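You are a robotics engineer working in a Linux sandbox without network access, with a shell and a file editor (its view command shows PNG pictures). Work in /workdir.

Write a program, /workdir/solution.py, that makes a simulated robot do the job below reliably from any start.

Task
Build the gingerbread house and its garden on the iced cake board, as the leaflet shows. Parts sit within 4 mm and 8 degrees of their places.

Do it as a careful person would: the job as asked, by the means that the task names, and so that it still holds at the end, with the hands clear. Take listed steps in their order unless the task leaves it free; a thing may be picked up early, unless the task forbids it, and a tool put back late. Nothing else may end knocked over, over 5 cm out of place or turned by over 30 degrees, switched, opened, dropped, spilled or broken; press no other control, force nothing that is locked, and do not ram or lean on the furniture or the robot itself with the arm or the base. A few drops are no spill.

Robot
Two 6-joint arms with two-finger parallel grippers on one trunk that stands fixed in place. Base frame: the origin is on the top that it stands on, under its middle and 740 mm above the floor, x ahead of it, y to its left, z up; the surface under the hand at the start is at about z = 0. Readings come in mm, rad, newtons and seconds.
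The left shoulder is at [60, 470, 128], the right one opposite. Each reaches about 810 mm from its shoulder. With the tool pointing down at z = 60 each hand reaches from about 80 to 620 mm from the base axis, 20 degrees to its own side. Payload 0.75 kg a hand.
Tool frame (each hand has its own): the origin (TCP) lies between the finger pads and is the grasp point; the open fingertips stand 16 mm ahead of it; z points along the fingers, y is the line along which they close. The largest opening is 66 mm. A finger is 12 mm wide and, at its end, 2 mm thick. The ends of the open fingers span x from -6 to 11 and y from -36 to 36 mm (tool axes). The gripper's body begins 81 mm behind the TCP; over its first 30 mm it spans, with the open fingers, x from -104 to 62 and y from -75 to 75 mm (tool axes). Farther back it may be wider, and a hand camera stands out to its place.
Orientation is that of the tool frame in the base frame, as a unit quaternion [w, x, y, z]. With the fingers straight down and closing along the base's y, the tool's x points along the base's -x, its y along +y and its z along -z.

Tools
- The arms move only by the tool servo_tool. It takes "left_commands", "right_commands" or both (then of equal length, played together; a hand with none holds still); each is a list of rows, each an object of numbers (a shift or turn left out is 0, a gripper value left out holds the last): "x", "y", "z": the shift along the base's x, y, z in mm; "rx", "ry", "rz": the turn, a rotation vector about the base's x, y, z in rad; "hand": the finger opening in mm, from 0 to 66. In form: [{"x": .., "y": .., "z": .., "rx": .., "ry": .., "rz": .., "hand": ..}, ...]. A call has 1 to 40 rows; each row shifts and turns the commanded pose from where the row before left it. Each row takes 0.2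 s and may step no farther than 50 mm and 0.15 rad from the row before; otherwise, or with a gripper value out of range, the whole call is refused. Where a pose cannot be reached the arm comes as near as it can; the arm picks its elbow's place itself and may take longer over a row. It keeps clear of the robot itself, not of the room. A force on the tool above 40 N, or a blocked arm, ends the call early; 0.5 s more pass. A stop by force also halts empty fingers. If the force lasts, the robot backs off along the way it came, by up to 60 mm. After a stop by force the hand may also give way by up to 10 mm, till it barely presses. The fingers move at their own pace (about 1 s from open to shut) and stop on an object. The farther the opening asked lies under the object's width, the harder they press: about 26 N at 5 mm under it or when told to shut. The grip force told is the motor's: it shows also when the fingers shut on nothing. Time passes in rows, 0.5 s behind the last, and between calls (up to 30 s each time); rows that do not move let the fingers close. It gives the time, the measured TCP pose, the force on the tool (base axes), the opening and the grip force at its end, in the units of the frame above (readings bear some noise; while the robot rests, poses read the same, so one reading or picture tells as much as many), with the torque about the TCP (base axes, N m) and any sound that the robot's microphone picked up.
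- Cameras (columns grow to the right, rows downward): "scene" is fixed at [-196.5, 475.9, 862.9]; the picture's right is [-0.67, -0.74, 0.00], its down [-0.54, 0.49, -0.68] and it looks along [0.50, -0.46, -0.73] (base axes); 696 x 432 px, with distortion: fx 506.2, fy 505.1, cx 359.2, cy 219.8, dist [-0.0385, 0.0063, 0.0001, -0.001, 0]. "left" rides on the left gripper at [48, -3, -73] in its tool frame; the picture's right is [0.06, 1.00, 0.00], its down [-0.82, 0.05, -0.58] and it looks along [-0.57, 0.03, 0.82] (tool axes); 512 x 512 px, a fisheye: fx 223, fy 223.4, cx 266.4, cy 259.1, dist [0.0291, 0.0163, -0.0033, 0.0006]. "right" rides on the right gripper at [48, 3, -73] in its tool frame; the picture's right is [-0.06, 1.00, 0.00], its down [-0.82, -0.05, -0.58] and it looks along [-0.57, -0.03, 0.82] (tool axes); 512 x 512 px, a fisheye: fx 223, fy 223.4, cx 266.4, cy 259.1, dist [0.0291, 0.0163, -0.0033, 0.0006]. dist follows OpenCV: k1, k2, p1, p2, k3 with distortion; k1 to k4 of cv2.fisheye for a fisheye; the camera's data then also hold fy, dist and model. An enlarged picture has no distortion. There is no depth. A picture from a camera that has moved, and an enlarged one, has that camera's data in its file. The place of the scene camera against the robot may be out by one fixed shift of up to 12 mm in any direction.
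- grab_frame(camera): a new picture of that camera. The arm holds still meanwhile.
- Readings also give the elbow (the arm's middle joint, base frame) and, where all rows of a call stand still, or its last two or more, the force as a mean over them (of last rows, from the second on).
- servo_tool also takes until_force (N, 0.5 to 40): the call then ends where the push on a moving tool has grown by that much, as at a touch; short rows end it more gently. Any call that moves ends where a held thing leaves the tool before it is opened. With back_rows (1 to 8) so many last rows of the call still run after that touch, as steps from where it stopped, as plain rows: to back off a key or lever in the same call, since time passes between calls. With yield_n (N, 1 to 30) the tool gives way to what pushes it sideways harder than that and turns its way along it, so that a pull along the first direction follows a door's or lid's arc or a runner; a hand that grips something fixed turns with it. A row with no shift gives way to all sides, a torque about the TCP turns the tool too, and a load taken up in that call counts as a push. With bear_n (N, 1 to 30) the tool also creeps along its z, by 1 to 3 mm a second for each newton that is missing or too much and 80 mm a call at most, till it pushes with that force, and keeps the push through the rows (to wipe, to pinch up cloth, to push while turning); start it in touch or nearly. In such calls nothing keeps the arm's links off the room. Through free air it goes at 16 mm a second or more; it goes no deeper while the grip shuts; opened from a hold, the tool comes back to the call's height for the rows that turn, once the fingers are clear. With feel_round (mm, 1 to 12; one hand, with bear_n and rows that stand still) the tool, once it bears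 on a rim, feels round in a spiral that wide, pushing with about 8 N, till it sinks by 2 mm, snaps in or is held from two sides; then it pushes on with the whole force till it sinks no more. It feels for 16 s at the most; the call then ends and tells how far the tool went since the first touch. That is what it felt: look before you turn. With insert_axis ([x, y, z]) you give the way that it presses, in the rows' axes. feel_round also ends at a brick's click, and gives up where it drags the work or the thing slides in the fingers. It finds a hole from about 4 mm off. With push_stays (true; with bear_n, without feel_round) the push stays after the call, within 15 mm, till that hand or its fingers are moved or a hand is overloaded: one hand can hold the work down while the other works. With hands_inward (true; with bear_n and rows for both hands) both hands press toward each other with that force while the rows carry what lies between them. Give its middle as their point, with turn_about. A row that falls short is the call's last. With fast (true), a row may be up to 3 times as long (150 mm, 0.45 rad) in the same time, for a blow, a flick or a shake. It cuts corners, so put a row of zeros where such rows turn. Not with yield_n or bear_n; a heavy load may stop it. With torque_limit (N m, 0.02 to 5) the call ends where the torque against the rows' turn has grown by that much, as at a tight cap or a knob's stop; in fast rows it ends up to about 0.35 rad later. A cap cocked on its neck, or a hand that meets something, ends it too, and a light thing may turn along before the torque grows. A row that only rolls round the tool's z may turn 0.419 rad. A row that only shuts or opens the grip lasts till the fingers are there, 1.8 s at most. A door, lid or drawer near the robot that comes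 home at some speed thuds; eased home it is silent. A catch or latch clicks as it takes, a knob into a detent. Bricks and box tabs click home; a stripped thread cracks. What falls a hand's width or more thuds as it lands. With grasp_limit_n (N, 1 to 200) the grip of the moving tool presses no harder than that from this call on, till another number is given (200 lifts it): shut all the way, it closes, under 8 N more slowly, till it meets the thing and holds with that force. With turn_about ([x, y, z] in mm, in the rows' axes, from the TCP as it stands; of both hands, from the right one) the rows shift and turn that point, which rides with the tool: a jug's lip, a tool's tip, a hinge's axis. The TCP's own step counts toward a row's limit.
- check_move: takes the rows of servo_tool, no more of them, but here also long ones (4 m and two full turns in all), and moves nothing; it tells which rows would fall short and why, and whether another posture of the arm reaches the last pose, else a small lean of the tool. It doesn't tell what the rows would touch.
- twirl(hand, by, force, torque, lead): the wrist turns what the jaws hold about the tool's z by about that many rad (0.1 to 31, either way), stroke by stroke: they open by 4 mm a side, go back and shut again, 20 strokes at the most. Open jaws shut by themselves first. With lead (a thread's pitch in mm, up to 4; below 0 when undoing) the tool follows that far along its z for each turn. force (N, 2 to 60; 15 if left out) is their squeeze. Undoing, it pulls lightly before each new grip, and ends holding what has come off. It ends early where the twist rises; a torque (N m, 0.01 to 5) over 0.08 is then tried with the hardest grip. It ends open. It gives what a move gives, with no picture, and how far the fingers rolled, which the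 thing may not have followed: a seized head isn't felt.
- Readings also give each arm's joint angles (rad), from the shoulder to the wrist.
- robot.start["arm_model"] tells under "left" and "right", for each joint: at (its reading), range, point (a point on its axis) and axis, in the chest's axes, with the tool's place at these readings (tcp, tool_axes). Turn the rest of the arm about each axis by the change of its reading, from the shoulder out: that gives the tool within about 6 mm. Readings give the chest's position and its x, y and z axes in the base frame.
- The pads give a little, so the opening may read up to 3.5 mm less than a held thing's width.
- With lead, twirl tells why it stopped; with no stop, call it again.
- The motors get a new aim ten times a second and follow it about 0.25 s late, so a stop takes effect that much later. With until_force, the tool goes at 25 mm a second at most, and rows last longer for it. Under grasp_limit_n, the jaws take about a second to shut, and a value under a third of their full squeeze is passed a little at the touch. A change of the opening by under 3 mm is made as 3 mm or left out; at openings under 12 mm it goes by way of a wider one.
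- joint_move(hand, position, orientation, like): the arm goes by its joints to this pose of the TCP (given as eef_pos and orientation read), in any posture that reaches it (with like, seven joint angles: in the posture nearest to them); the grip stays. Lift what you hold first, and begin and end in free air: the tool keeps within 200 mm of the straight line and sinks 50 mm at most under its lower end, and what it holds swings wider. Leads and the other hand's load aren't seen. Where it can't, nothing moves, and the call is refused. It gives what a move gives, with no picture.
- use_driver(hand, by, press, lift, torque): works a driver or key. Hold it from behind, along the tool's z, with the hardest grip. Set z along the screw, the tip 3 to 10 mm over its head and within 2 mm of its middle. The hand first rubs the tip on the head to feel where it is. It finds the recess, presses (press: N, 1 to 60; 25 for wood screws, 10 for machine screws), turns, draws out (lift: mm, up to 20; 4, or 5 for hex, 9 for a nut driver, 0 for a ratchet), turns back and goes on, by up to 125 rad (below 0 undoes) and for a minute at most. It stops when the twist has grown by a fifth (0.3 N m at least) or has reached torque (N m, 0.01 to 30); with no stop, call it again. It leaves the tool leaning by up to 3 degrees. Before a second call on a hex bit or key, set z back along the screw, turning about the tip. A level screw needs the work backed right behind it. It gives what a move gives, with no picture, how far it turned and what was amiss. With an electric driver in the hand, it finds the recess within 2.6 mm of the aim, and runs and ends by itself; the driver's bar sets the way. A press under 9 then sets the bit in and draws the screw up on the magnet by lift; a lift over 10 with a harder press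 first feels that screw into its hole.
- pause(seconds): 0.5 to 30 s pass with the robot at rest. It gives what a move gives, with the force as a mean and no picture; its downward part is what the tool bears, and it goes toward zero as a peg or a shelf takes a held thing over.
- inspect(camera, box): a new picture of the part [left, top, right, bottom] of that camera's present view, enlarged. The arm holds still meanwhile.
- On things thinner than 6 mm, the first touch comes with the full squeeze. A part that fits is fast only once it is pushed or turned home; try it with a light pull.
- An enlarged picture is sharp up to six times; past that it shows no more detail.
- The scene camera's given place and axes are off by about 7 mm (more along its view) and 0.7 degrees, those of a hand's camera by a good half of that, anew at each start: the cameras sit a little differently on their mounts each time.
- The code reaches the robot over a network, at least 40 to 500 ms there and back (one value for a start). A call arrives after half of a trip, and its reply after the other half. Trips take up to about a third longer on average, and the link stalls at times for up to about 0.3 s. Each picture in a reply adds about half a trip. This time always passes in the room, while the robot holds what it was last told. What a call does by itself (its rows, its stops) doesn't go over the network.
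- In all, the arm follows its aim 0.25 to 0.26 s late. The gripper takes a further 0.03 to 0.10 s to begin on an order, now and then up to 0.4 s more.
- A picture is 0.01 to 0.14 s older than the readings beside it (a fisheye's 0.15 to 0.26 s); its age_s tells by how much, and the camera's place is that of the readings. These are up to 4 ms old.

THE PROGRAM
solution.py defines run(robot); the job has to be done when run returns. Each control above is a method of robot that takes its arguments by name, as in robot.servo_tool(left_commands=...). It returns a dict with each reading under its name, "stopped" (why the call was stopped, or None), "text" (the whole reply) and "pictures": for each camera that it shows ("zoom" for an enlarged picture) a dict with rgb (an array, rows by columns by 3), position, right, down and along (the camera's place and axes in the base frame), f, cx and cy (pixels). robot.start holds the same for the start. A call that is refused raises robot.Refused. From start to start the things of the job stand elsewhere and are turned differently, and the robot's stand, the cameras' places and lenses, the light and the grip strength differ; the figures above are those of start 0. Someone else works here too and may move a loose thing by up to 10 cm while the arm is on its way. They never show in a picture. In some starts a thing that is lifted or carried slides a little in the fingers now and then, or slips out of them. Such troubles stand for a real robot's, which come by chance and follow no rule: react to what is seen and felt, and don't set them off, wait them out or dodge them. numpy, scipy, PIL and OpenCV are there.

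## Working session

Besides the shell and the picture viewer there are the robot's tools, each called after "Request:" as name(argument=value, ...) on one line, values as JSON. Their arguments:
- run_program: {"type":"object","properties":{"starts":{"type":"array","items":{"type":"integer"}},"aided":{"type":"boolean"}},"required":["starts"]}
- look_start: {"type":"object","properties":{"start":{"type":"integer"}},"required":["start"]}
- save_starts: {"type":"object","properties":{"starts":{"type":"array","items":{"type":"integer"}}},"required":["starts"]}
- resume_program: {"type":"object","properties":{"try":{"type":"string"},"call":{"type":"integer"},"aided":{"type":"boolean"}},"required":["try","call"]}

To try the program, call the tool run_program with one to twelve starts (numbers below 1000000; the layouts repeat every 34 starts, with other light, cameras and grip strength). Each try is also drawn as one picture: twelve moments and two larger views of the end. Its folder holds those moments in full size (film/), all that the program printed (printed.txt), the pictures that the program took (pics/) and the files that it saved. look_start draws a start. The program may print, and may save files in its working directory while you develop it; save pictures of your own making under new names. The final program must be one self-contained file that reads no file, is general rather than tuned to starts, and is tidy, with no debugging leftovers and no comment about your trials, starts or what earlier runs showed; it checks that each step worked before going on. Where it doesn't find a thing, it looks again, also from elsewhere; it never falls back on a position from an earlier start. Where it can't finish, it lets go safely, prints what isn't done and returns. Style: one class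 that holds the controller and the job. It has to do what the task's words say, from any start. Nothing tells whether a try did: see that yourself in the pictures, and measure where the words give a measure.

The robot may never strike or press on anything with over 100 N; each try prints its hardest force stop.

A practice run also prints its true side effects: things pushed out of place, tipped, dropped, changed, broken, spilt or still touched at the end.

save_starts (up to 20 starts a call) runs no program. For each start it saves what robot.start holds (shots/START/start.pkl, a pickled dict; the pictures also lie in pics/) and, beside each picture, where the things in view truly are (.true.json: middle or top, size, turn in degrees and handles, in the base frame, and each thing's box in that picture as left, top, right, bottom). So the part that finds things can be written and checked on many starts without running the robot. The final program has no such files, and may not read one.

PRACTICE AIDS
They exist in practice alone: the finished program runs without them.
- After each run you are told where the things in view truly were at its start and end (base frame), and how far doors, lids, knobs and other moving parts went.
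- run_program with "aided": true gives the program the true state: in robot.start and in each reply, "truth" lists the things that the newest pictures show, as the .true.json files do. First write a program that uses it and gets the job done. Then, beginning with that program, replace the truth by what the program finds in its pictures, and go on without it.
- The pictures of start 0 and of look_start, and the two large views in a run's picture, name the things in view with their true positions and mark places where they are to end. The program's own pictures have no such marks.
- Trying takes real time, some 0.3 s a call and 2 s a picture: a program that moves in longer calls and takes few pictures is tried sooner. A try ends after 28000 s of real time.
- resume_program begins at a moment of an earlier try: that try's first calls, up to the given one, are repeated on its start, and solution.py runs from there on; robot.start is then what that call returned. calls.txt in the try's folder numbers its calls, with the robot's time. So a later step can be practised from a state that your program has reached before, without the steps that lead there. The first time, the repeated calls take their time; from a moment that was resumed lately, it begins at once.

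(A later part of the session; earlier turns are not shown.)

```bash
cd /workdir && cat src/job.py
```

```text
from world import *
from plan import *
from find import *

# ---------------------------------------------------------------- the controller and the job

ROW_KEYS = ('x', 'y', 'z', 'rx', 'ry', 'rz')
DRIFT = spread(0.6, 0.2)
GRIP_FORCE, LIFT, ATTEMPTS = 16.0, 22 * UP, 6
SURVEYS = [[('left', 290, 290), ('right', 290, -290)], [('left', 300, 50), ('right', 260, -50)],
           [('left', 170, 170), ('right', 170, -170)], [('left', 330, 400), ('right', 330, -400)]]
SAG, FRICTION = np.radians([[0, 1.03, 0.45, 0, 0, 0], [0.19, 1.02, 0.52, 0.21, 0.26, 0.2]])
PECKS = [(0, 0), (0, 0), (0.7, 0.7), (-0.7, -0.7), (0.7, -0.7), (-0.7, 0.7), (0, 0)]
UNSEEN = placed(solid((OTHER, [block((60, 500), (-500, 500), (0, 122))])), np.eye(4))


def read_pose(reply, hand):
    w, x, y, z = reply[hand + '_orientation']
    return frame(reply[hand + '_eef_pos'], Rotation.from_quat([x, y, z, w]).as_matrix())


def friction_lag(hand, q, sliding):
    """About how far the joints' readings trail their commands; sliding runs from -1, backwards, to 1, forwards."""
    load = np.radians([0, loads(hand, q)[1] - 7, 0, 0, 0, 0])
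    return SAG + 0.14 * load - 0.75 * sliding * (FRICTION + 0.08 * load)


def misfit(sort, T, goal):
    """How far a part at T lies from a goal, in mm and degrees, whichever way round it fits best."""
    return min(((np.linalg.norm(carry(T, sort.body.middle) - carry(goal @ twin, sort.body.middle)),
                 np.degrees(np.linalg.norm(gap(T, goal @ twin)[3:]))) for twin in sort.twins), key=lambda miss: miss[1])


def sits(part, goal):
    """Whether a part on the board is at its goal, with something to spare."""
    mm, degrees = misfit(part.sort, part.local, goal)
    return mm < 3.3 and degrees < 6.5


class Builder:
    """Builds the gingerbread house and its garden with both arms, guided by the two hand cameras."""

    def __init__(self, robot):
        self.robot = robot
        self.kinds = make_kinds()
        self.belief = Record(P=np.zeros((0, 0)), nodes=[], views=[])
        self.hands = {name: self.new_hand(name) for name in SIDE}
        self.board = add_node(self.belief, None, np.eye(4), spread(1, 1), name='board', body=board_body(), found=False)
        names = [step.name for step in LEAFLET]
        self.parts = [add_node(self.belief, None, np.eye(4), spread(1, 1), name=name, sort=self.kinds[name],
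                               body=self.kinds[name].body, found=False, goal=None, rise=LIFT) for name in names]
        self.holders, self.hazards = [], [ROOM, UNSEEN]

    def new_hand(self, name):
        belief, read = self.belief, read_pose(self.robot.start, name)
        mount = inverse(read) @ as_view(self.robot.start['pictures'][name]).read
        doubt = np.radians([2.5] * 6 + [0.1, 0.3, 0.6, 0.6])
        arm = add_node(belief, None, np.zeros(10), doubt, hand=name, q=backward(name, read))
        tool = add_node(belief, arm, np.eye(4), DRIFT)
        return Record(name=name, arm=arm, tool=tool, mount=mount, camera=add_node(belief, tool, mount, spread(3, 0.3)),
                      fingers=[add_node(belief, tool, pose(y=33 * s), body=b) for s, b in zip((1, -1), FINGERS)],
                      width=66.0, load=None, grasp=None, tint=None, command=None, aim=arm.q,
                      sliding=np.zeros(6), close_in=False)

    def other(self, hand):
        return self.hands[OTHER_HAND[hand.name]]

    # ------------------------------------------------------------ where things are

    def joints(self, name, T):
        """The joint readings at which a hand's tool is truly at the poses T."""
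        hand = self.hands[name]
        q = backward(name, T @ inverse(hand.tool.local))
        return q - (error_shares(name, q) @ hand.arm.local if q.ndim == 1 else hand.arm.local[:6])

    def tool_at(self, hand, q):
        """The tool's true pose at the joint readings q."""
        return forward(hand.name, q + error_shares(hand.name, q) @ hand.arm.local) @ hand.tool.local

    def bodies(self, hand, q=None):
        """The gripper, the forearm and the load of a hand, as they are or at other joint readings."""
        frames = links(hand.name, (hand.arm.q if q is None else q) + hand.arm.local[:6])
        T = hand.tool.T if q is None else frames[6]
        load = [placed(hand.load.body, T @ hand.load.local)] if hand.load else []
        return hand_at(T, hand.width) + [placed(FOREARM_BODY, frames[2])] + load

    def standing(self, but=None):
        """All that stands on the table."""
        held = [hand.load for hand in self.hands.values()]
        return self.holders + [thing for thing in [self.board] + self.parts
                               if thing.found and not any(thing is other for other in held + [but])]

    def set_down(self, thing, T, sigma):
        """Takes a thing to stand at T on the table, whatever was believed of it before."""
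        thing.parent, thing.local, thing.found = None, T, True
        loosen(self.belief, thing, sigma, keep=0)
        settle(self.belief)

    def obstacles(self, hand):
        return self.hazards + self.standing() + self.bodies(self.other(hand))

    def in_sight(self, hand):
        """All that a hand's camera may see."""
        other = self.other(hand)
        loads_held = [each.load for each in (hand, other) if each.load]
        return self.standing() + loads_held + hand.fingers + self.bodies(other)[:4]

    # ------------------------------------------------------------ moving

    def note(self, reply, moved):
        """Follows the hands to their poses as read; what was known of a reading's own error fades with the way gone."""
        for hand in self.hands.values():
            q = backward(hand.name, read_pose(reply, hand.name))
            keep = np.exp(-np.linalg.norm(q - hand.arm.q) / 0.35 - (0.03 if hand is moved else 0.005))
            hand.arm.q, hand.tool.local = q, nudged(np.eye(4), keep * gap(np.eye(4), hand.tool.local))
            loosen(self.belief, hand.tool, DRIFT * np.sqrt(1 - keep ** 2), keep=keep)
            hand.width = reply[hand.name + '_width']
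            for finger, side in zip(hand.fingers, (1, -1)):
                finger.local = pose(y=side * hand.width / 2)
        settle(self.belief)

    def take_command(self, hand):
        """Sets the arm's commanded pose, which all rows build on, to a known one that leaves the arm where it is."""
        q = hand.arm.q - friction_lag(hand.name, hand.arm.q, 0)
        T = forward(hand.name, q)
        x, y, z, w = Rotation.from_matrix(T[:3, :3]).as_quat().tolist()
        reply = self.robot.joint_move(hand=hand.name, position=T[:3, 3].tolist(), orientation=[w, x, y, z],
                                      like=np.insert(q, 2, 0).tolist())
        self.note(reply, hand)
        hand.command, hand.aim, hand.sliding = T, hand.arm.q, np.zeros(6)

    def send(self, hand, rows, **options):
        reply = self.robot.servo_tool(**{hand.name + '_commands': rows}, **options)
        self.note(reply, hand)
        self.say('text', [line for line in reply['text'].split('\n') if line.split(':')[0] not in reply]) #DEV
        if reply['stopped']:
            for each in self.hands.values():
                self.take_command(each)
            raise RuntimeError('a move was stopped: %s' % reply['stopped'])

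    def drive(self, hand, postures):
        """Leads the joints' readings through postures, one a row, with commands that make up for most of the friction."""
        rows = []
        for q in postures:
            hand.sliding = np.clip(hand.sliding + (q - hand.aim) / (0.15 * FRICTION), -1, 1)
            command = forward(hand.name, q - friction_lag(hand.name, q, hand.sliding))
            step = gap(hand.command, command)
            count = int(max(np.linalg.norm(step[:3]) / 48, np.linalg.norm(step[3:]) / 0.145)) + 1
            rows += [dict(zip(ROW_KEYS, (step / count).tolist()))] * count
            hand.command, hand.aim = command, q
        rows.append({'x': 0.0})
        for k in range(0, len(rows), 40):
            self.send(hand, rows[k:k + 40])

    def leg(self, hand, start, end, pace):
        """Postures from start to end, up to pace mm apart, that slow down toward both."""
        length = np.abs((end - start) * JOINT_LEVERS * [1, 1, 1, 1.2, 1.1, 2.4]).max()
        count = int(1.5 * length / pace) + 2
        return [start + (end - start) * (3 - 2 * t) * t * t for t in np.linspace(0, 1, count + 1)[1:]]

    def way_to(self, hand, q, margin=14.0):
        return find_way(hand.name, hand.aim, q, lambda at: self.bodies(hand, at), self.obstacles(hand), margin)

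    def follow(self, hand, way):
        self.say('way', hand.name, len(way), np.degrees(way[-1]).round()) #DEV
        self.drive(hand, [at for a, b in zip([hand.aim] + way, way) for at in self.leg(hand, a, b, 36)])

    def travel(self, hand, q):
        """Goes to a posture by a way that keeps clear of everything."""
        way = self.way_to(hand, q) or self.way_to(hand, q, 5.0)
        if way is None:
            raise RuntimeError('no free way for the %s hand' % hand.name)
        self.follow(hand, way)

    def slide(self, hand, T, pace):
        """Moves the tool along a straight line."""
        start = self.tool_at(hand, hand.aim)
        step = gap(start, T)
        count = int(max(np.linalg.norm(step[:3]), 150 * np.linalg.norm(step[3:])) / pace) + 1
        self.drive(hand, [self.joints(hand.name, nudged(start, step * (k + 1) / count)) for k in range(count)])

    def steer(self, hand, T, point, way):
        """A short move along way that also makes up for how far a point on the tool lies aside of its place at T."""
        tilt = gap(hand.tool.T, T)[3:]
        tilt *= 0.7 * max(0.0, 1 - 0.005 / max(np.linalg.norm(tilt), 1e-9))
        miss = carry(T, point) - carry(hand.tool.T, point)
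        start = self.tool_at(hand, hand.aim) @ pose(*point)
        step = np.r_[0.8 * miss + 0.2 * way * (miss @ way), tilt]
        self.slide(hand, nudged(start, step) @ pose(*-point), 3)

    def approach(self, hand, T, point, way, tolerance):
        """Comes to T along way in ever shorter steps, till a point on the tool lies within tolerance sideways.

        Gives False where something is in the way."""
        due, lost = None, 0.0
        for _ in range(16):
            miss = carry(T, point) - carry(hand.tool.T, point)
            ahead = miss @ way
            aside = np.linalg.norm(miss - ahead * way)
            lost = 0.0 if due is None else max(0.0, lost + ahead - due)
            self.say('  app %.2f lost %.1f' % (ahead, lost), (miss - ahead * way).round(2), np.degrees(gap(hand.tool.T, T)[3:]).round(2), self.robot.last.get(hand.name + '_ft_force')) #DEV
            if -2 < ahead < 1.5 and aside < tolerance or lost > 6:
                break
            left = 0.45 * ahead - 0.5 if ahead > -0.7 else 7
            due = left + 0.4 * abs(ahead - left)
            self.steer(hand, pose(*-left * way) @ T, point, way)
        return lost <= 6

    def relax(self, hand):
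        """Takes back whatever the arm presses with, so that it stays where it is by friction alone."""
        hand.aim, hand.sliding = hand.arm.q, np.zeros(6)
        self.drive(hand, [hand.aim])

    def grip(self, hand, width):
        self.send(hand, [{'hand': float(width)}, {'x': 0.0}], grasp_limit_n=GRIP_FORCE)

    def rest(self, hand):
        if np.abs(hand.aim - REST[hand.name]).max() > 0.05:
            self.travel(hand, REST[hand.name])

    # ------------------------------------------------------------ looking

    def picture(self, hand, points=None):
        """A picture of a hand's camera, enlarged round some points if they fill only a part of it."""
        box = None
        if points is not None:
            local = carry(inverse(hand.camera.T), points)
            pixels = project(as_view(self.robot.start['pictures'][hand.name]), local)
            half = np.clip(np.ptp(pixels, axis=0).max() / 2 + 10, 44, 150)
            middle = np.clip((pixels.min(0) + pixels.max(0)) / 2, half, 512 - half)
            box = np.r_[middle - half, middle + half].round().astype(int).tolist() if half < 150 else None
        if box:
            shot = self.robot.inspect(camera=hand.name, box=box)['pictures']['zoom']
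        else:
            shot = self.robot.grab_frame(camera=hand.name)['pictures'][hand.name]
        view = as_view(shot, white_of(shot['rgb']) if hand.tint is None else hand.tint)
        view.camera, view.hand = hand.camera, hand
        self.belief.views = [old for old in self.belief.views if old.hand is not hand] + [view]
        settle(self.belief)
        return view

    def measure(self, views, *things, least=0.4):
        """Finds things in the views, near where they are believed to be, and takes that in; tells whether they fit."""
        pairs = [(view, thing, self.in_sight(view.hand)) for view in views for thing in things]
        step, quality = search(self.belief, pairs)
        before = things[0].T #DEV
        lines = [] #DEV
        if quality >= least:
            shift(self.belief, step)
            lines = refine(self.belief, pairs, step)
        self.seen(views, things[0], quality, lines, before) #DEV
        return quality >= least

    def spot(self, hands, part, views=None):
        """Measures a part in close views; if it is not as believed, it is first sought more widely in whole pictures."""
        if self.measure(views or self.close_views(hands, part), part, least=0.6):
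            return True
        holder = next((hand for hand in self.hands.values() if hand.load is part), None)
        if holder:
            self.doubt_grip(holder, spread(5, 0.3, 5, 2, 15, 2))
        else:
            loosen(self.belief, part, spread(3, 3, 3, 7, 3, 7), axes=part.local[:3, :3])
        if not self.measure([self.picture(hand) for hand in hands], part):
            return False
        loosen(self.belief, part, spread(0.7, 1.5))
        return self.measure(self.close_views(hands, part), part)

    def close_views(self, hands, part, more=()):
        """Pictures of a part, and of more points; a hand that holds it finds out how far it gives between the fingers."""
        views = [self.picture(hand, np.vstack([self.around(part), *more])) for hand in hands]
        for hand, view in zip(hands, views):
            if hand.load is part:
                axis, middle = part.local[1, :3], carry(inverse(part.local), PINCH)
                share = min((hand.width + 1) / hand.grasp.width, 1.0)
                trial, copy = on_trial(part.body, part.T, spread(1.5, 2))
                pair = (pinned(view), copy, [copy if thing is part else thing for thing in self.in_sight(hand)])
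                for reach in (7, 4):
                    copy.body = squashed(part.sort.body, share, axis, middle)
                    shift(trial, search(trial, [pair], 300)[0])
                    share = min(share * (1 + widening(find_edges(outline(*pair), reach), axis, 0.4 / hand.grasp.width)), 1.0)
                part.body = squashed(part.sort.body, share, axis, middle)
< truncated lines 282-345 >
...               hand.tint = white_in(view, self.board, self.in_sight(hand))
                self.measure([view], *hand.fingers, least=0.6)
                loosen(self.belief, hand.camera, spread(0.7, 0.2))
            if good in (2, 4):
                self.grip(hand, 20)
                self.measure([self.picture(hand, carry(hand.tool.T, block((-12, 12), (-25, 25), (-15, 20))))],
                             *hand.fingers, least=0.7)
                self.grip(hand, 66)
        self.say('CAL', hand.name, good, hand.tint, np.degrees(hand.arm.local), gap(hand.mount, hand.camera.local) * [1, 1, 1, 57, 57, 57]) #DEV
        if good < 3:
            raise RuntimeError('the %s camera does not make out the board' % hand.name)

    def take_stock(self):
        """Finds anew all the parts that are not in place, looking from more and more places while one is missing."""
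        for hand in self.hands.values():
            self.rest(hand)
        loose = [part for part in self.parts if part.goal is None]
        for part in loose:
            part.found = False
        self.holders, self.hazards = [holder for holder in self.holders if holder.parent is None], [ROOM, UNSEEN]
        views = []
        for surveys in SURVEYS:
            for name, x, y in surveys:
                views += self.survey(self.hands[name], np.array([x, y, 30.0]))
                self.rest(self.hands[name])
            known = [thing for thing in [self.board] + self.parts if thing.found]
            guessed = find_parts(views, [part.sort for part in loose], known)
            self.dump_survey(views, guessed) #DEV
            if len(guessed) == len(loose):
                break
        for guess in guessed:
            part = next(part for part in loose if part.sort is guess.sort and not part.found)
            self.set_down(part, guess.T, spread(2, 2, 2, 2, 2, 120 / part.body.half[0]))
            part.rise = LIFT
            self.say('FOUND', part.name, part.T[:3, 3].round(), 'yaw %.0f up %.2f score %.2f gain %d' % (heading(part.T), part.T[2, 2], guess.score, guess.gain)) #DEV
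            if guess.holder:
                self.holders.append(add_node(self.belief, part, np.eye(4), body=guess.holder))
        self.hazards = [ROOM]

    # ------------------------------------------------------------ handling a part

    def around(self, part, T=None):
        return carry(part.T if T is None else T, part.body.corners)

    def reach_for(self, hand, part, grasp):
        """Closes a hand on a part, standing or in the other hand, with two looks at it on the way in."""
        self.grip(hand, opening(grasp.width))
        first = stand_off(part.T @ grasp.T, hand.width, [part])
        self.travel(hand, self.joints(hand.name, backed(part.T @ grasp.T, first)))
        hand.close_in = True
        if part.parent is None:
            loosen(self.belief, part, spread(2.5, 2.5, 1.5, 0.7, 0.7, 1.5))
        for back in (first - 23, 0):
            if not self.spot([hand], part):
                part.found = False
                raise RuntimeError('the %s is not where it was' % part.name)
            if not self.approach(hand, backed(part.T @ grasp.T, back), PINCH, hand.tool.T[:3, 2], 1.5 if back else 0.7):
                grasp.cost += 2
                raise RuntimeError('the fingers do not get round the %s' % part.name)
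        slip = gap(part.T @ grasp.T, hand.tool.T) #DEV
        self.grip(hand, 0)
        self.say('grasped', hand.width, grasp.width, slip[:3].round(2), np.degrees(slip[3:]).round(2)) #DEV
        if not grasp.width - 4.5 < hand.width < grasp.width + 2.5:
            grasp.cost += 2
            part.found = False
            raise RuntimeError('the fingers did not shut on the %s' % part.name)
        for holder in self.holders:
            if holder.parent is part:
                holder.parent, holder.local = None, holder.T
        miss = gap(np.eye(4), inverse(part.T @ grasp.T) @ hand.tool.T) * [1, 0, 1, 0, 1, 0]
        part.parent, part.local, part.goal = hand.tool, inverse(grasp.T @ nudged(np.eye(4), miss)), None
        hand.load, hand.grasp = part, grasp
        self.doubt_grip(hand, spread(0.7, 0.4, 0.7, 1.5, 1.5, 1), keep=0)

    def doubt_grip(self, hand, sigma, keep=1.0):
        loosen(self.belief, hand.load, sigma, keep=keep, pivot=carry(inverse(hand.load.local), PINCH))
        settle(self.belief)

    def check_grip(self, hands):
        """Finds out with the hands' cameras how the part lies in the first of them, even if it has slid."""
        self.doubt_grip(hands[0], spread(1.5, 0.3, 1.5, 1, 3, 1))
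        if not self.spot(hands, hands[0].load):
            raise RuntimeError('the %s is not in the hand as it was' % hands[0].load.name)

    def let_go(self, hand):
        """Opens the fingers and draws the hand back."""
        self.relax(hand)
        if hand.load:
            hand.load.body, hand.load = hand.load.sort.body, None
        self.grip(hand, opening(hand.width + 1))
        self.slide(hand, backed(hand.tool.T, stand_off(hand.tool.T, hand.width, [part for part in self.parts if part.found])), 6)
        hand.close_in = False

    def lift(self, hand):
        self.slide(hand, raised(hand.tool.T, 1, hand.load.rise), 3)
        hand.close_in = False

    def hand_over(self, giver, where, grasp):
        taker, part = self.other(giver), giver.load
        self.rest(taker)
        self.travel(giver, self.joints(giver.name, where @ inverse(part.local)))
        self.check_grip([giver])
        self.reach_for(taker, part, grasp)
        taker.close_in = False
        self.let_go(giver)

    def seat_of(self, part, goal):
        """A part's place on the board, moved along with the parts that it joins, as they truly stand."""
        points, moved = [], []
        for other in self.neighbours(part, goal):
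            local = carry(inverse(goal) @ other.goal, other.body.dots)
            near = other.body.dots[distances(part.body, local, 4) < 4]
            points, moved = points + list(carry(other.goal, near)), moved + list(carry(other.local, near))
        if not points:
            return self.board.T @ goal
        (a, at), (b, to) = ((p - p.mean(0), p.mean(0)) for p in (np.array(points) * [1, 1, 0], np.array(moved) * [1, 1, 0]))
        yaw = np.degrees(np.arctan2(np.cross(a, b)[:, 2].sum(), (a * b).sum()))
        return self.board.T @ pose(*to, yaw) @ pose(*-at) @ goal

    def neighbours(self, part, goal):
        return [other for other in self.parts if other is not part and other.goal is not None
                and clearance([placed(part.body, goal)], [placed(other.body, other.goal)], 3) < 2]

    def look_at_work(self, hands, part, goal):
        """Measures the board, the parts that a part joins and the part itself; tells whether the part is seen."""
        views = self.close_views(hands, part, [self.around(part, self.board.T @ goal)])
        for view in views:
            self.measure([view], self.board)
        for other in self.neighbours(part, goal):
            self.measure(views, other)
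        return self.spot(hands, part, views)

    def fit(self, hand, step, goal, short):
        """Leads the part in the hand into its place, to short mm before it, and lets go."""
        part, helper, up = hand.load, self.other(hand), self.board.T[:3, :3] @ step.up
        sideways = np.linalg.svd([up])[2][1:]

        def tool_for(height, offset=(0, 0)):
            return raised(self.seat_of(part, goal), 1, height * up + offset @ sideways) @ inverse(part.local)

        def left_to_go():
            return self.around(part) - self.around(part, self.seat_of(part, goal))

        def height():
            return left_to_go().mean(0) @ up

        self.rest(helper)
        self.travel(hand, self.joints(hand.name, tool_for(step.depth + 18)))
        stroke = [body for T in (tool_for(0), backed(tool_for(0), STAND_OFF)) for body in hand_at(T, 30)]
        foot = part.body.dots[np.argsort(carry(goal, part.body.dots)[:, 2])[:len(part.body.dots) // 2:12]]
        marks = carry(raised(self.board.T @ goal, step.depth + 3, up), foot)
        lookers = [hand] + [helper] * (not helper.load and self.watch(helper, marks, hand.camera.T[:3, 3], stroke))
        self.check_grip(lookers)
        self.look_at_work(lookers, part, goal)
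        level, part.rise, hand.close_in = step.depth + 2, (step.depth + 8) * up, True
        for attempt, offset in enumerate(PECKS):
            point = part.local[:3, 3]
            self.approach(hand, tool_for(level + 7), point, -up, 1.5)
            self.doubt_grip(hand, spread(0.3, 0.4))
            self.look_at_work(lookers, part, goal)
            lost = 0.0 if self.approach(hand, tool_for(level, offset), point, -up, 0.45) else np.inf
            for _ in range(40):
                before = height()
                if lost > 3 or before < (short + 1 if short else -1):
                    break
                self.steer(hand, tool_for(before - 3, offset), point, -up)
                lost = max(0.0, lost + 2 - 1.5 * (before - height()))
                miss = gap(self.seat_of(part, goal), part.T) #DEV
                self.say('  down lost %.1f h %.1f' % (lost, height()), (miss[:3] - up * (miss[:3] @ up)).round(2), np.degrees(miss[3:]).round(2), self.robot.last.get(hand.name + '_ft_force')) #DEV
            self.doubt_grip(hand, spread(0.7, 0.3, 0.7, 1, 3, 1))
            for other in self.neighbours(part, goal):
                loosen(self.belief, other, spread(0.5, 0.7))
            self.relax(hand)
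            seen = self.look_at_work(lookers, part, goal)
            self.say('DOWN', attempt, seen, 'height %.1f top %.1f' % (height(), left_to_go()[:, 2].max())) #DEV
            if height() < short + 2.5 and left_to_go()[:, 2].max() < short + 3.5:
                break
            level = min(height(), step.depth) + 2 if left_to_go()[:, 2].max() < height() + 2 else step.depth + 2
            self.slide(hand, raised(hand.tool.T, max(level + 10 - height(), 12), up), 3)
            self.doubt_grip(hand, spread(0.4, 0.2, 0.4, 0.7, 1, 0.4))
        else:
            raise RuntimeError('the %s does not go in' % part.name)
        reparent(self.belief, part, self.board)
        part.local = nudged(part.local, np.r_[0, 0, goal[2, 3] - part.local[2, 3], 0, 0, 0])
        loosen(self.belief, part, spread(0.7, 0.7, 1 + short / 2, 1.5, 1.5, 1.5))
        for other in self.neighbours(part, goal):
            loosen(self.belief, other, spread(0.5, 0.7))
        self.let_go(hand)
        part.found = self.look_at_work(lookers, part, goal)
        self.say('PLACED', part.name, 'attempt', attempt, part.found, 'miss %.2f mm %.2f deg' % misfit(part.sort, part.local, goal)) #DEV
        if not part.found or not sits(part, goal):
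            raise RuntimeError('the %s does not sit in its place' % part.name)
        part.goal = goal

    # ------------------------------------------------------------ the job

    def route_for(self, part, step):
        """The legs by which a part gets to its place on the board; the last tells which way round and how deep."""
        shorts, up = (0, 4, 8) if part.name == 'pointed tree' else (0,), self.board.T[:3, :3] @ step.up
        ends = [(step.place @ twin, short) for twin in part.sort.twins for short in shorts]
        goals = [(raised(self.board.T @ goal, short, up), (step.depth + 10 - short) * up, short / 4) for goal, short in ends]
        hands = [hand.name for hand in self.hands.values() if hand.load is None or hand.load is part]
        held = next(((hand.name, Record(T=inverse(part.local), width=hand.grasp.width, cost=0.0, fits=True))
                     for hand in self.hands.values() if hand.load is part), None)
        route = plan_route(part.sort, (part.T, part.rise, 0), goals, self.hazards + self.standing(part), self.joints, hands, held)
        if route:
            route[-1].goal, route[-1].short = next(end for end, (T, _, _) in zip(ends, goals) if T is route[-1].end)
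        return route

    def put(self, step):
        """Takes a part to its place on the board, by way of the other hand where that is needed."""
        free = [part for part in self.parts if part.name == step.name and part.goal is None]
        if not any(part.parent for part in free) and not all(part.found for part in free):
            self.take_stock()
        routes = [(self.route_for(part, step), part) for part in [part for part in free if part.parent] or free if part.found]
        routes = [(route, part) for route, part in routes if route]
        if not routes:
            raise RuntimeError('no %s is found within reach' % step.name)
        route, part = min(routes, key=lambda each: each[0][0].cost)
        self.say('ROUTE', part.name, [(leg.hand, (leg.grasp.T @ np.r_[PINCH, 1])[:3].round(), leg.grasp.T[:3, 2].round(2)) for leg in route], route[0].cost) #DEV
        hand = self.hands[route[0].hand]
        if hand.load is None:
            self.rest(self.other(hand))
            self.reach_for(hand, part, route[0].grasp)
            self.lift(hand)
        for leg, later in zip(route, route[1:]):
            self.hand_over(self.hands[leg.hand], leg.end, later.grasp)
        self.fit(self.hands[route[-1].hand], step, route[-1].goal, route[-1].short)

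    def recover(self):
        """After a mishap: draws the hands out of the work, and finds out what they still hold."""
        for hand in self.hands.values():
            part = hand.load
            if part and (part.parent is not hand.tool or hand.width < hand.grasp.width - 4.5):
                hand.load, part.body = None, part.sort.body
                if part.parent is hand.tool:
                    self.set_down(part, part.T, spread(5, 5))
                    part.found = False
            if hand.close_in and hand.load:
                self.relax(hand)
                self.lift(hand)
            elif hand.close_in:
                self.let_go(hand)
            if hand.load:
                part.found = True
        for part in self.parts:
            if not part.found and part.parent is self.board:
                self.set_down(part, part.T, spread(5, 5))
                part.found = False

    def do_step(self, step):
        for attempt in range(ATTEMPTS):
            try:
                if attempt:
                    self.recover()
                self.put(step)
                return True
            except (RuntimeError, self.robot.Refused) as trouble:
                print('%s: %s' % (step.name, trouble))
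                self.say('TROUBLE', step.name, trouble) #DEV
                self.trace() #DEV
        return False

    def build(self):
        for hand in self.hands.values():
            self.take_command(hand)
        self.locate_board()
        for hand in self.hands.values():
            self.calibrate(hand)
        self.take_stock()
        for step in LEAFLET:
            if not self.do_step(step):
                break
        for hand in self.hands.values():
            self.rest(hand)
```

```bash
cd /workdir && sed -n 278,350p src/job.py
```

```text
                    copy.body = squashed(part.sort.body, share, axis, middle)
                    shift(trial, search(trial, [pair], 300)[0])
                    share = min(share * (1 + widening(find_edges(outline(*pair), reach), axis, 0.4 / hand.grasp.width)), 1.0)
                part.body = squashed(part.sort.body, share, axis, middle)
                self.say('  squash %.3f width %.1f of %.1f' % (share, hand.width, hand.grasp.width)) #DEV
        return views

    def point_camera(self, hand, eye, target, slants=(20, 8), keep_off=(), roll=None):
        """Takes a hand's camera to eye, facing a target, if it gets there freely; its last joint may be asked to be near roll."""
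        tools = sighting(eye, target, hand.mount, slants)
        postures = self.joints(hand.name, tools)
        effort = np.abs(postures - hand.aim).sum(1) / 10 if roll is None else np.abs(postures[:, 5] - roll)
        for q in postures[np.argsort((12 - leeway(postures)).clip(0) / 4 + tools[:, 2, 2] + effort)[:3]]:
            if leeway(q) > 4 and clearance(self.bodies(hand, q), self.obstacles(hand) + list(keep_off), 25, 25) >= 25:
                way = self.way_to(hand, q)
                if way:
                    self.follow(hand, way)
                    return True
        return False

    def watch(self, hand, marks, other_eye=None, keep_off=()):
        """Takes a hand to a good place to look at marks from, if there is one."""
        screens = self.standing() + self.bodies(self.other(hand))[:4]
        return any(self.point_camera(hand, eye, marks.mean(0), keep_off=keep_off)
                   for eye in vantage_points(marks, screens, other_eye))

    def survey(self, hand, target):
        """Pictures of the table around a target, from above and from all sides that the hand gets to."""
        views = []
        for around, up in [(0, 90)] + [(angle, 58) for angle in range(0, 360, 60)]:
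            if any(self.point_camera(hand, target + pose(yaw=around, pitch=-up - more)[:3, 0] * reach, target, (0, 10))
                   for more, reach in ((0, 340), (0, 290), (10, 320), (15, 270))):
                views.append(fixed(self.picture(hand)))
        return views

    # ------------------------------------------------------------ getting ready

    def locate_board(self):
        """Looks for the board from above, from one place after another."""
        for name, x, y, z in (('left', 250, 130, 310), ('right', 250, -130, 310), ('left', 340, 40, 350), ('right', 200, -40, 350)):
            hand, board = self.hands[name], self.board
            self.rest(self.other(hand))
            if self.point_camera(hand, np.array([x, y, z]), np.array([300.0, 0, 0])):
                view = self.picture(hand)
                loosen(self.belief, board, spread(3, 3, 0, 0, 0, 1))
                if board.found and self.measure([view], board, least=0.5):
                    return
                self.set_down(board, find_board([fixed(view)], board.body), spread(15, 15, 0.5, 0.2, 0.2, 5))
                if self.measure([view], board, least=0.5):
                    return
                board.found = False
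        raise RuntimeError('the board is not to be seen')

    def calibrate(self, hand):
        """Looks at the board and at the fingers from several postures, which shows the arm's and the camera's errors."""
        self.rest(self.other(hand))
        good = 0
        for x, y, z, roll in [(250, 130, 290, 0), (230, 70, 265, 1), (340, 170, 255, -1), (230, 220, 285, 2),
                              (300, 80, 260, -2), (370, 240, 290, 1), (210, 130, 270, -1)]:
            eye = np.array([x, -SIDE[hand.name] * y, z])
            if not self.point_camera(hand, eye, carry(self.board.T, (0, 0, ICING)), (20,), roll=1.1 * roll):
                continue
            view = self.picture(hand)
            if not self.measure([view], self.board, least=0.5):
                continue
            good += 1
            if good == 1:
                hand.tint = white_in(view, self.board, self.in_sight(hand))
                self.measure([view], *hand.fingers, least=0.6)
                loosen(self.belief, hand.camera, spread(0.7, 0.2))
            if good in (2, 4):
                self.grip(hand, 20)
                self.measure([self.picture(hand, carry(hand.tool.T, block((-12, 12), (-25, 25), (-15, 20))))],
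```

```bash
cd /workdir && cat src/geo.py src/vision.py
```

```text
import numpy as np
import cv2
from types import SimpleNamespace as Record
from scipy.linalg import block_diag
from scipy.sparse.csgraph import dijkstra
from scipy.spatial import ConvexHull
from scipy.spatial.distance import cdist
from scipy.spatial.transform import Rotation


# ---------------------------------------------------------------- poses

def unit(v):
    v = np.asarray(v, float)
    return v / np.maximum(np.linalg.norm(v, axis=-1, keepdims=True), 1e-12)


def turn(vector):
    """Rotation matrix of a rotation vector."""
    return cv2.Rodrigues(np.asarray(vector, float).reshape(3, 1))[0]


def turn_vector(matrix):
    return Rotation.from_matrix(matrix[:3, :3]).as_rotvec()


def pose(x=0.0, y=0.0, z=0.0, yaw=0.0, pitch=0.0, roll=0.0):
    """A shift in mm and turns in degrees about z, then the new y, then the new x."""
    T = np.eye(4)
    T[:3, :3] = Rotation.from_euler('ZYX', [yaw, pitch, roll], degrees=True).as_matrix()
    T[:3, 3] = x, y, z
    return T


def frame(position, axes):
    T = np.eye(4)
    T[:3, :3], T[:3, 3] = axes, position
    return T


def inverse(T):
    return frame(-T[:3, :3].T @ T[:3, 3], T[:3, :3].T)


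def carry(T, points):
    return np.asarray(points, float) @ T[:3, :3].T + T[:3, 3]


def nudged(T, step):
    """T shifted by step[:3] and turned about its origin by step[3:], both in the outer axes."""
    return frame(T[:3, 3] + step[:3], turn(step[3:]) @ T[:3, :3])


def gap(A, B):
    """The step that nudges A to B."""
    return np.r_[B[:3, 3] - A[:3, 3], turn_vector(B[:3, :3] @ A[:3, :3].T)]


def heading(T):
    return np.degrees(np.arctan2(T[1, 0], T[0, 0]))


def spread(*values):
    """Standard deviations of a pose: three in mm and three in degrees (or one of each)."""
    values = np.repeat(values, 6 // len(values)).astype(float)
    return np.r_[values[:3], np.radians(values[3:])]


# ---------------------------------------------------------------- solids

def solid(*groups):
    """A rigid body from groups of (colour, list of point sets); each point set spans a convex piece."""
    pieces, edges = [], []
    for colour, clouds in groups:
        for cloud in clouds:
            cloud = np.asarray(cloud, float)
            hull = ConvexHull(cloud)
            planes = hull.equations[np.unique(hull.equations.round(4) + 0.0, axis=0, return_index=True)[1]]
            middle = (cloud.min(0) + cloud.max(0)) / 2
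            for face, corners in enumerate(hull.simplices):
                for k, other in enumerate(hull.neighbors[face]):
                    a, b = hull.equations[face, :3], hull.equations[other, :3]
                    if other > face and a @ b < 0.9999:
                        edges.append((*cloud[np.delete(corners, k)], a, b, [len(pieces)] * 3))
            pieces.append((planes, middle, np.linalg.norm(cloud - middle, axis=1).max(), colour, cloud))
    planes = np.tile([0.0, 0.0, 0.0, -1.0], (len(pieces), max(len(p[0]) for p in pieces), 1))
    for k, piece in enumerate(pieces):
        planes[k, :len(piece[0])] = piece[0]
    edges = np.array(edges)
    dots = [np.linspace(a, b, int(min(np.linalg.norm(b - a) / 4, 40)) + 2) for a, b in edges[:, :2]]
    clouds = [p[4] for p in pieces]
    lows, highs = np.array([c.min(0) for c in clouds]), np.array([c.max(0) for c in clouds])
    return Record(planes=planes, middles=np.array([p[1] for p in pieces]), radii=np.array([p[2] for p in pieces]),
                  colours=np.array([p[3] for p in pieces]), clouds=clouds, corners=np.vstack(clouds),
                  edges=edges[:, :4], owners=edges[:, 4, 0].astype(int), lows=lows, highs=highs,
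                  dots=np.unique(np.vstack(dots).round(1), axis=0), middle=(lows.min(0) + highs.max(0)) / 2,
                  half=(highs.max(0) - lows.min(0)) / 2)


def squashed(body, share, axis, point):
    """A body that is pressed to a share of its size along an axis, about a point."""
    return solid(*[(colour, [cloud - (1 - share) * np.outer((cloud - point) @ axis, axis)])
                   for colour, cloud in zip(body.colours, body.clouds)])


def placed(body, T):
    return Record(body=body, T=T)


def plate(outline, thickness, y=0.0):
    """A convex outline in x and z, made thick along y."""
    return np.array([(x, y + side * thickness / 2, z) for x, z in outline for side in (-1, 1)], float)


def block(xs, ys, zs):
    return np.array([(x, y, z) for x in xs for y in ys for z in zs], float)


def lathe(rings, x=0.0, y=0.0, sides=20):
    """A round piece about the z axis from (radius, height) pairs."""
    angles = np.arange(sides) * 2 * np.pi / sides
    return np.array([(x + r * np.cos(a), y + r * np.sin(a), z) for r, z in rings for a in angles])


def mirrored(clouds):
    return [np.asarray(cloud, float) * [side, 1, 1] for cloud in clouds for side in (1, -1)]


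def cast(body, T, origin, rays):
    """Distance along each unit ray to the body at pose T (inf where it misses), and the piece that it meets."""
    start, rays = (origin - T[:3, 3]) @ T[:3, :3], rays @ T[:3, :3]
    offsets = body.middles - start
    along = rays @ offsets.T
    ray, piece = np.nonzero(((offsets ** 2).sum(1) - along ** 2 < body.radii ** 2) & (along > -body.radii))
    depth, met = np.full(len(rays), np.inf), np.zeros(len(rays), int)
    if len(ray):
        height = (body.planes[:, :, :3] @ start + body.planes[:, :, 3])[piece]
        rate = np.einsum('npk,nk->np', body.planes[piece, :, :3], rays[ray])
        rate[rate == 0] = 1e-12
        crossing = -height / rate
        enter = np.where(rate < 0, crossing, 0.0).max(1).clip(0)
        hit = np.nonzero(enter < np.where(rate > 0, crossing, np.inf).min(1))[0]
        hit = hit[np.argsort(-enter[hit])]
        depth[ray[hit]], met[ray[hit]] = enter[hit], piece[hit]
    return depth, met


def distances(body, points, limit):
    """About how far points in the body's frame lie outside of it, up to limit; below zero within it."""
    result = np.full(len(points), float(limit))
    near = np.nonzero((np.abs(points - body.middle) < body.half + limit).all(1))[0]
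    boxes = np.maximum(body.lows - points[near, None], points[near, None] - body.highs).max(-1)
    point, piece = np.nonzero(boxes < limit)
    heights = np.einsum('npk,nk->np', body.planes[piece, :, :3], points[near[point]]) + body.planes[piece, :, 3]
    np.minimum.at(result, near[point], np.maximum(heights.max(1), boxes[point, piece]))
    return result


def clearance(group, others, limit=12.0, floor=0.0):
    """The least distance between two groups of things, up to limit; the search ends below floor."""
    for a in group:
        back = inverse(a.T)
        for b in others:
            T = back @ b.T
            apart, spans = carry(T, b.body.middle) - a.body.middle, np.abs(T[:3, :3])
            if (np.abs(apart) < a.body.half + spans @ b.body.half + limit).all() and \
                    (np.abs(apart @ T[:3, :3]) < b.body.half + a.body.half @ spans + limit).all():
                limit = distances(a.body, carry(T, b.body.dots), limit).min()
                if limit >= floor:
                    limit = distances(b.body, carry(inverse(T), a.body.dots), limit).min()
                if limit < floor:
                    return limit
    return limit


def rim(body, T, eye, step):
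    """Points on the outlines of the body's pieces as seen from eye; step is their spacing as an angle.

    Gives the points, the outward directions (both in the body's frame) and their pieces."""
    eye = (eye - T[:3, 3]) @ T[:3, :3]
    a, b, first, second = body.edges.transpose(1, 0, 2)
    sight = unit((a + b) / 2 - eye)
    on = np.nonzero((first * sight).sum(1) * (second * sight).sum(1) < 0)[0]
    size = np.linalg.norm(np.cross(unit(a[on] - eye), unit(b[on] - eye)), axis=1) / step
    counts = np.floor(size + (on * 0.618) % 1).astype(int)
    edge = np.repeat(on, counts)
    share = (np.arange(len(edge)) - np.repeat(np.cumsum(counts) - counts, counts) + 0.5) / np.repeat(counts, counts)
    points = a[edge] + share[:, None] * (b - a)[edge]
    out = unit(np.cross((b - a)[edge], points - eye))
    out *= np.sign((out * (first + second)[edge]).sum(1))[:, None]
    return points, out, body.owners[edge]


# ---------------------------------------------------------------- cameras

def project(view, points):
    """Pixels of points that are given in the camera's frame."""
    x, y, z = np.moveaxis(points, -1, 0)
    k = view.dist
    if view.model == 'fisheye':
        r = np.maximum(np.hypot(x, y), 1e-9)
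        t = np.arctan2(r, z)
        t2 = np.minimum(t * t, 2.5)
        scale = t * (1 + t2 * (k[0] + t2 * (k[1] + t2 * (k[2] + t2 * k[3])))) / r
        x, y = x * scale, y * scale
    else:
        z = np.maximum(z, 1e-3)
        x, y = x / z, y / z
        if view.model == 'radial':
            r2 = np.minimum(x * x + y * y, 2.0)
            scale = 1 + r2 * (k[0] + r2 * (k[1] + r2 * k[4]))
            x, y = (x * scale + 2 * k[2] * x * y + k[3] * (r2 + 2 * x * x),
                    y * scale + 2 * k[3] * x * y + k[2] * (r2 + 2 * y * y))
    return np.stack([view.f * x + view.cx, view.fy * y + view.cy], -1)


def unproject(view, pixels):
    """Unit rays of pixels, in the camera's frame."""
    pixels = np.asarray(pixels, float).reshape(-1, 1, 2)
    K = np.array([[view.f, 0, view.cx], [0, view.fy, view.cy], [0, 0, 1]])
    undo = cv2.fisheye.undistortPoints if view.model == 'fisheye' else cv2.undistortPoints
    return unit(np.c_[undo(pixels, K, view.dist)[:, 0], np.ones(len(pixels))])


def sample(image, pixels):
    """The image's values at pixels, interpolated; NaN outside of it."""
    flat = np.clip(pixels, -9, 9999).reshape(-1, 2).astype(np.float32)
    count = len(flat)
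    flat = np.vstack([flat, np.zeros((1024 - count % 1024, 2), np.float32)]).reshape(-1, 1024, 2)
    values = cv2.remap(image, flat, None, cv2.INTER_LINEAR, borderMode=cv2.BORDER_CONSTANT, borderValue=(np.nan,) * 4)
    return values.reshape((-1,) + image.shape[2:])[:count].reshape(pixels.shape[:-1] + image.shape[2:])
from geo import *

# ---------------------------------------------------------------- pictures

BLUE, WHITE, GINGER, COCOA, GREEN, RED, YELLOW, STRIPED, BLACK, WOOD, OTHER = range(11)


def as_view(picture, tint=(1.0, 1.0, 1.0)):
    """A picture with its camera's lens and its pose as it was read, with the colour cast taken out."""
    axes = np.stack([picture['right'], picture['down'], picture['along']], 1)
    u, _, v = np.linalg.svd(axes)
    model = picture.get('model', 'pinhole')
    return Record(raw=np.asarray(picture['rgb']), rgb=np.asarray(picture['rgb'], np.float32) / np.float32(tint),
                  read=frame(picture['position'], u @ v), model=model, f=float(picture['f']),
                  fy=float(picture.get('fy', picture['f'])), cx=picture['cx'] - 0.5, cy=picture['cy'] - 0.5,
                  dist=np.array(picture.get('dist', [0.0] * 5), float), masks={})


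def white_of(pixels):
    """The colour cast and brightness of a camera, from pixels of which the bright grey ones show white things."""
    pixels = np.asarray(pixels, float).reshape(-1, 3)
    pale = pixels[(pixels.min(1) > 90) & (pixels.max(1) < 1.3 * pixels.min(1))]
    unclipped = pale[pale.max(1) < 252]
    if len(unclipped) < 20:
        return np.ones(3)
    cast_of_light = np.median(unclipped / unclipped[:, 1:2], axis=0)
    return cast_of_light * np.percentile(pale[:, 1], 70) / 215


def ramp(values, low, high):
    return np.clip((values - low) / (high - low), 0, 1)


def likeness(view, colour):
    """How much each pixel looks like one of the kit's colours, from 0 to 1."""
    if colour not in view.masks:
        r, g, b = np.moveaxis(cv2.GaussianBlur(view.rgb, (0, 0), 0.8) + 6, -1, 0)
        warm, deep, top = np.log(r / g), np.log(g / b), np.maximum(r, g)
        view.masks[colour] = {
            BLUE: lambda: ramp(-warm - deep, 0.09, 0.22) * ramp(b, 35, 50),
            WHITE: lambda: ramp(np.abs(warm + deep), 0.36, 0.2) * ramp(np.abs(warm), 0.2, 0.1) * ramp(g, 70, 100),
            GINGER: lambda: ramp(warm, 0.33, 0.48) * ramp(deep, 0.05, 0.2),
            COCOA: lambda: ramp(warm, 0.14, 0.28) * ramp(top, 150, 115) * ramp(warm - deep, -0.08, 0.06),
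            GREEN: lambda: ramp(-warm, 0.03, 0.2) * ramp(deep, 0.1, 0.25),
            RED: lambda: ramp(warm - 1.5 * deep.clip(0), 0.3, 0.6) * ramp(r, 50, 70),
            YELLOW: lambda: ramp(deep - warm, 0.33, 0.6) * ramp(np.abs(warm - 0.25), 0.25, 0.15),
            STRIPED: lambda: ramp(deep, 0.24, 0.12) * ramp(top, 50, 70),
            BLACK: lambda: ramp(top, 85, 60) * ramp(np.abs(warm), 0.22, 0.14) * ramp(np.abs(deep), 0.3, 0.2),
            WOOD: lambda: ramp(deep, 0.12, 0.24) * ramp(warm, -0.05, 0.03) * ramp(warm, 0.45, 0.33),
        }[colour]().astype(np.float32)
    return view.masks[colour]


def first_met(things, origin, rays):
    """Depth, colour and thing's number of what each ray meets first."""
    depth, colour, which = np.full(len(rays), np.inf), np.full(len(rays), OTHER), np.full(len(rays), -1)
    for k, thing in enumerate(things):
        d, piece = cast(thing.body, thing.T, origin, rays)
        nearer = d < depth
        depth[nearer], colour[nearer], which[nearer] = d[nearer], thing.body.colours[piece[nearer]], k
    return depth, colour, which


def white_in(view, thing, things):
    """The camera's white, from the pixels that show a thing's white pieces."""
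    pixels = block(np.arange(40, 470, 4), np.arange(40, 470, 4), [0])[:, :2]
    _, colour, which = first_met(things, view.T[:3, 3], unproject(view, pixels) @ view.T[:3, :3].T)
    own = (colour == WHITE) & np.array([each is thing for each in things])[which]
    return white_of(view.raw[pixels[own, 1].astype(int), pixels[own, 0].astype(int)])


def outline(view, thing, things, spacing=4.0, margin=2.5):
    """Points on the visible outline of a thing, with their outward directions and the colours on both sides."""
    eye = view.T[:3, 3]
    points, out, piece = rim(thing.body, thing.T, eye, spacing / view.f)
    world = carry(thing.T, points)
    local = carry(inverse(view.T), world)
    pixels = project(view, local)
    reach = np.linalg.norm(local, axis=1)
    height, width = view.rgb.shape[:2]
    keep = (local[:, 2] > 0.4 * reach) & (pixels > 3).all(1) & (pixels < [width - 4, height - 4]).all(1)
    keep &= thing.body.colours[piece] != OTHER
    points, out, piece, world, reach = points[keep], out[keep], piece[keep], world[keep], reach[keep]
    aside = out @ thing.T[:3, :3].T * (reach / view.f)[:, None]
    rays = unit(np.vstack([world, world - margin * aside, world + 0.3 * aside, world + margin * aside]) - eye)
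    depth, colour, which = (a.reshape(4, -1) for a in first_met(things, eye, rays))
    own = thing.body.colours[piece]
    keep = (depth[0] > reach - 0.6) & (colour[1] == own) & (colour[2] == colour[3])
    keep &= depth[2:].min(0) > reach * (1 - 3 * margin / view.f) - 2
    keep &= (colour[2] != own) | (depth[2] > reach + 6)
    return Record(view=view, thing=thing, points=points[keep], out=out[keep], inside=own[keep], outside=colour[2][keep])


def in_picture(line):
    """Pixels and outward normals of an outline's points."""
    view = line.view
    T = inverse(view.T) @ line.thing.T
    local = carry(T, line.points)
    pixels = project(view, local)
    along = project(view, local + 0.1 * unit(np.cross(local, line.out @ T[:3, :3].T))) - pixels
    normals = unit(along[:, ::-1] * [1, -1])
    outward = project(view, local + 0.1 * line.out @ T[:3, :3].T) - pixels
    return pixels, normals * np.sign((normals * outward).sum(1))[:, None]


def find_edges(line, reach):
    """Looks along each outline point's normal, up to reach pixels, for the edge of its colour."""
    view, half = line.view, 3
    pixels, normals = in_picture(line)
    count = len(pixels)
    steps = np.arange(-reach - 2 * half, reach + 2 * half + 1)
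    path = pixels[:, None] + steps[:, None] * normals[:, None]
    across = 1.2 * (normals[:, ::-1] * [1, -1])[:, None]
    rgb = sum(sample(view.rgb, path + k * across) for k in (-1, 0, 1)) / 3
    like = np.zeros(path.shape[:2], np.float32)
    for colour in np.unique(line.inside):
        like[line.inside == colour] = sample(likeness(view, colour), path[line.inside == colour])
    dark = sample(likeness(view, BLACK), path)

    def sides(values):
        inner = sum(values[:, half - k:values.shape[1] - half - k] for k in range(1, half + 1)) / half
        return inner, sum(values[:, half + k:values.shape[1] - half + k] for k in range(1, half + 1)) / half

    inner, outer = sides(like)
    mix = rgb - 0.6 * rgb.mean(-1, keepdims=True)
    before, after = sides(mix)
    contrast = np.linalg.norm(before - after, axis=-1)
    same = (line.inside == line.outside)[:, None]
    score = np.where(same, np.minimum(inner, outer) * ramp(contrast, 2, 14), inner - outer)
    score = np.nan_to_num(score * np.where((line.outside == BLACK)[:, None], 1, 1 - sides(dark)[1]))[:, half:-half]
    offsets = steps[2 * half:-2 * half]
    best = np.argmax(score * np.exp(-0.5 * (offsets / (reach + 1.0)) ** 2), axis=1)
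    rows = np.arange(count)
    way = unit((before - after)[rows, best + half])
    slope = np.nan_to_num(-np.gradient((mix * way[:, None]).sum(-1), axis=1)).clip(0)
    slope = cv2.GaussianBlur(slope, (5, 1), 0.9) if count else slope
    near = best[:, None] + 2 * half + np.arange(-2, 3)
    peak = near[rows, np.argmax(slope[rows[:, None], near], axis=1)]
    left, middle, right = (slope[rows, peak + k] for k in (-1, 0, 1))
    bend = 2 * middle - left - right
    line.found = (score[rows, best] > 0.35) & (middle >= left) & (middle >= right) & (bend > 1e-3)
    line.offsets = steps[peak] + 0.5 * (right - left) / np.maximum(bend, 1e-3)
    line.targets, line.normals = pixels + line.offsets[:, None] * normals, normals
    return line


def pixel_rates(view, world):
    """How the pixels of points move as the points move along the outer axes."""
    local = carry(inverse(view.T), world)
    return np.stack([project(view, local + 0.05 * axis) - project(view, local - 0.05 * axis)
                     for axis in view.T[:3, :3]], -1) / 0.1


def stencil(view, thing, things, widths=(2, 5, 9), limit=400):
    """Points just within and just around a thing's outline, with the colour that they have or lack."""
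    line = outline(view, thing, things, spacing=3.0)
    keep = line.inside != line.outside
    eye, world = view.T[:3, 3], carry(thing.T, line.points[keep])
    aside = line.out[keep] @ thing.T[:3, :3].T * np.linalg.norm(world - eye, axis=1)[:, None] / view.f
    steps = np.r_[widths, np.negative(widths)]
    points = (world + steps[:, None, None] * aside).reshape(-1, 3)
    colours, within = np.tile(line.inside[keep], len(steps)), np.repeat(steps < 0, len(world))
    met = first_met(things, eye, unit(points - eye))[1]
    chosen = np.nonzero((met == colours) == within)[0]
    chosen = np.random.default_rng(0).permutation(chosen)[:limit]
    within = within[chosen]
    weights = np.where(within, 1 / max(within.sum(), 8), -1 / max((~within).sum(), 8))
    return Record(view=view, points=points[chosen], colours=colours[chosen], weights=weights)


def agreement(marks, moved=None):
    """How well a stencil fits its picture, up to 1; moved holds its points for many poses."""
    pixels = project(marks.view, carry(inverse(marks.view.T), marks.points if moved is None else moved))
    total = np.zeros(pixels.shape[:-2])
    for colour in np.unique(marks.colours):
        own = marks.colours == colour
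        total += np.nan_to_num(sample(likeness(marks.view, colour), pixels[..., own, :])) @ marks.weights[own]
    return total
```

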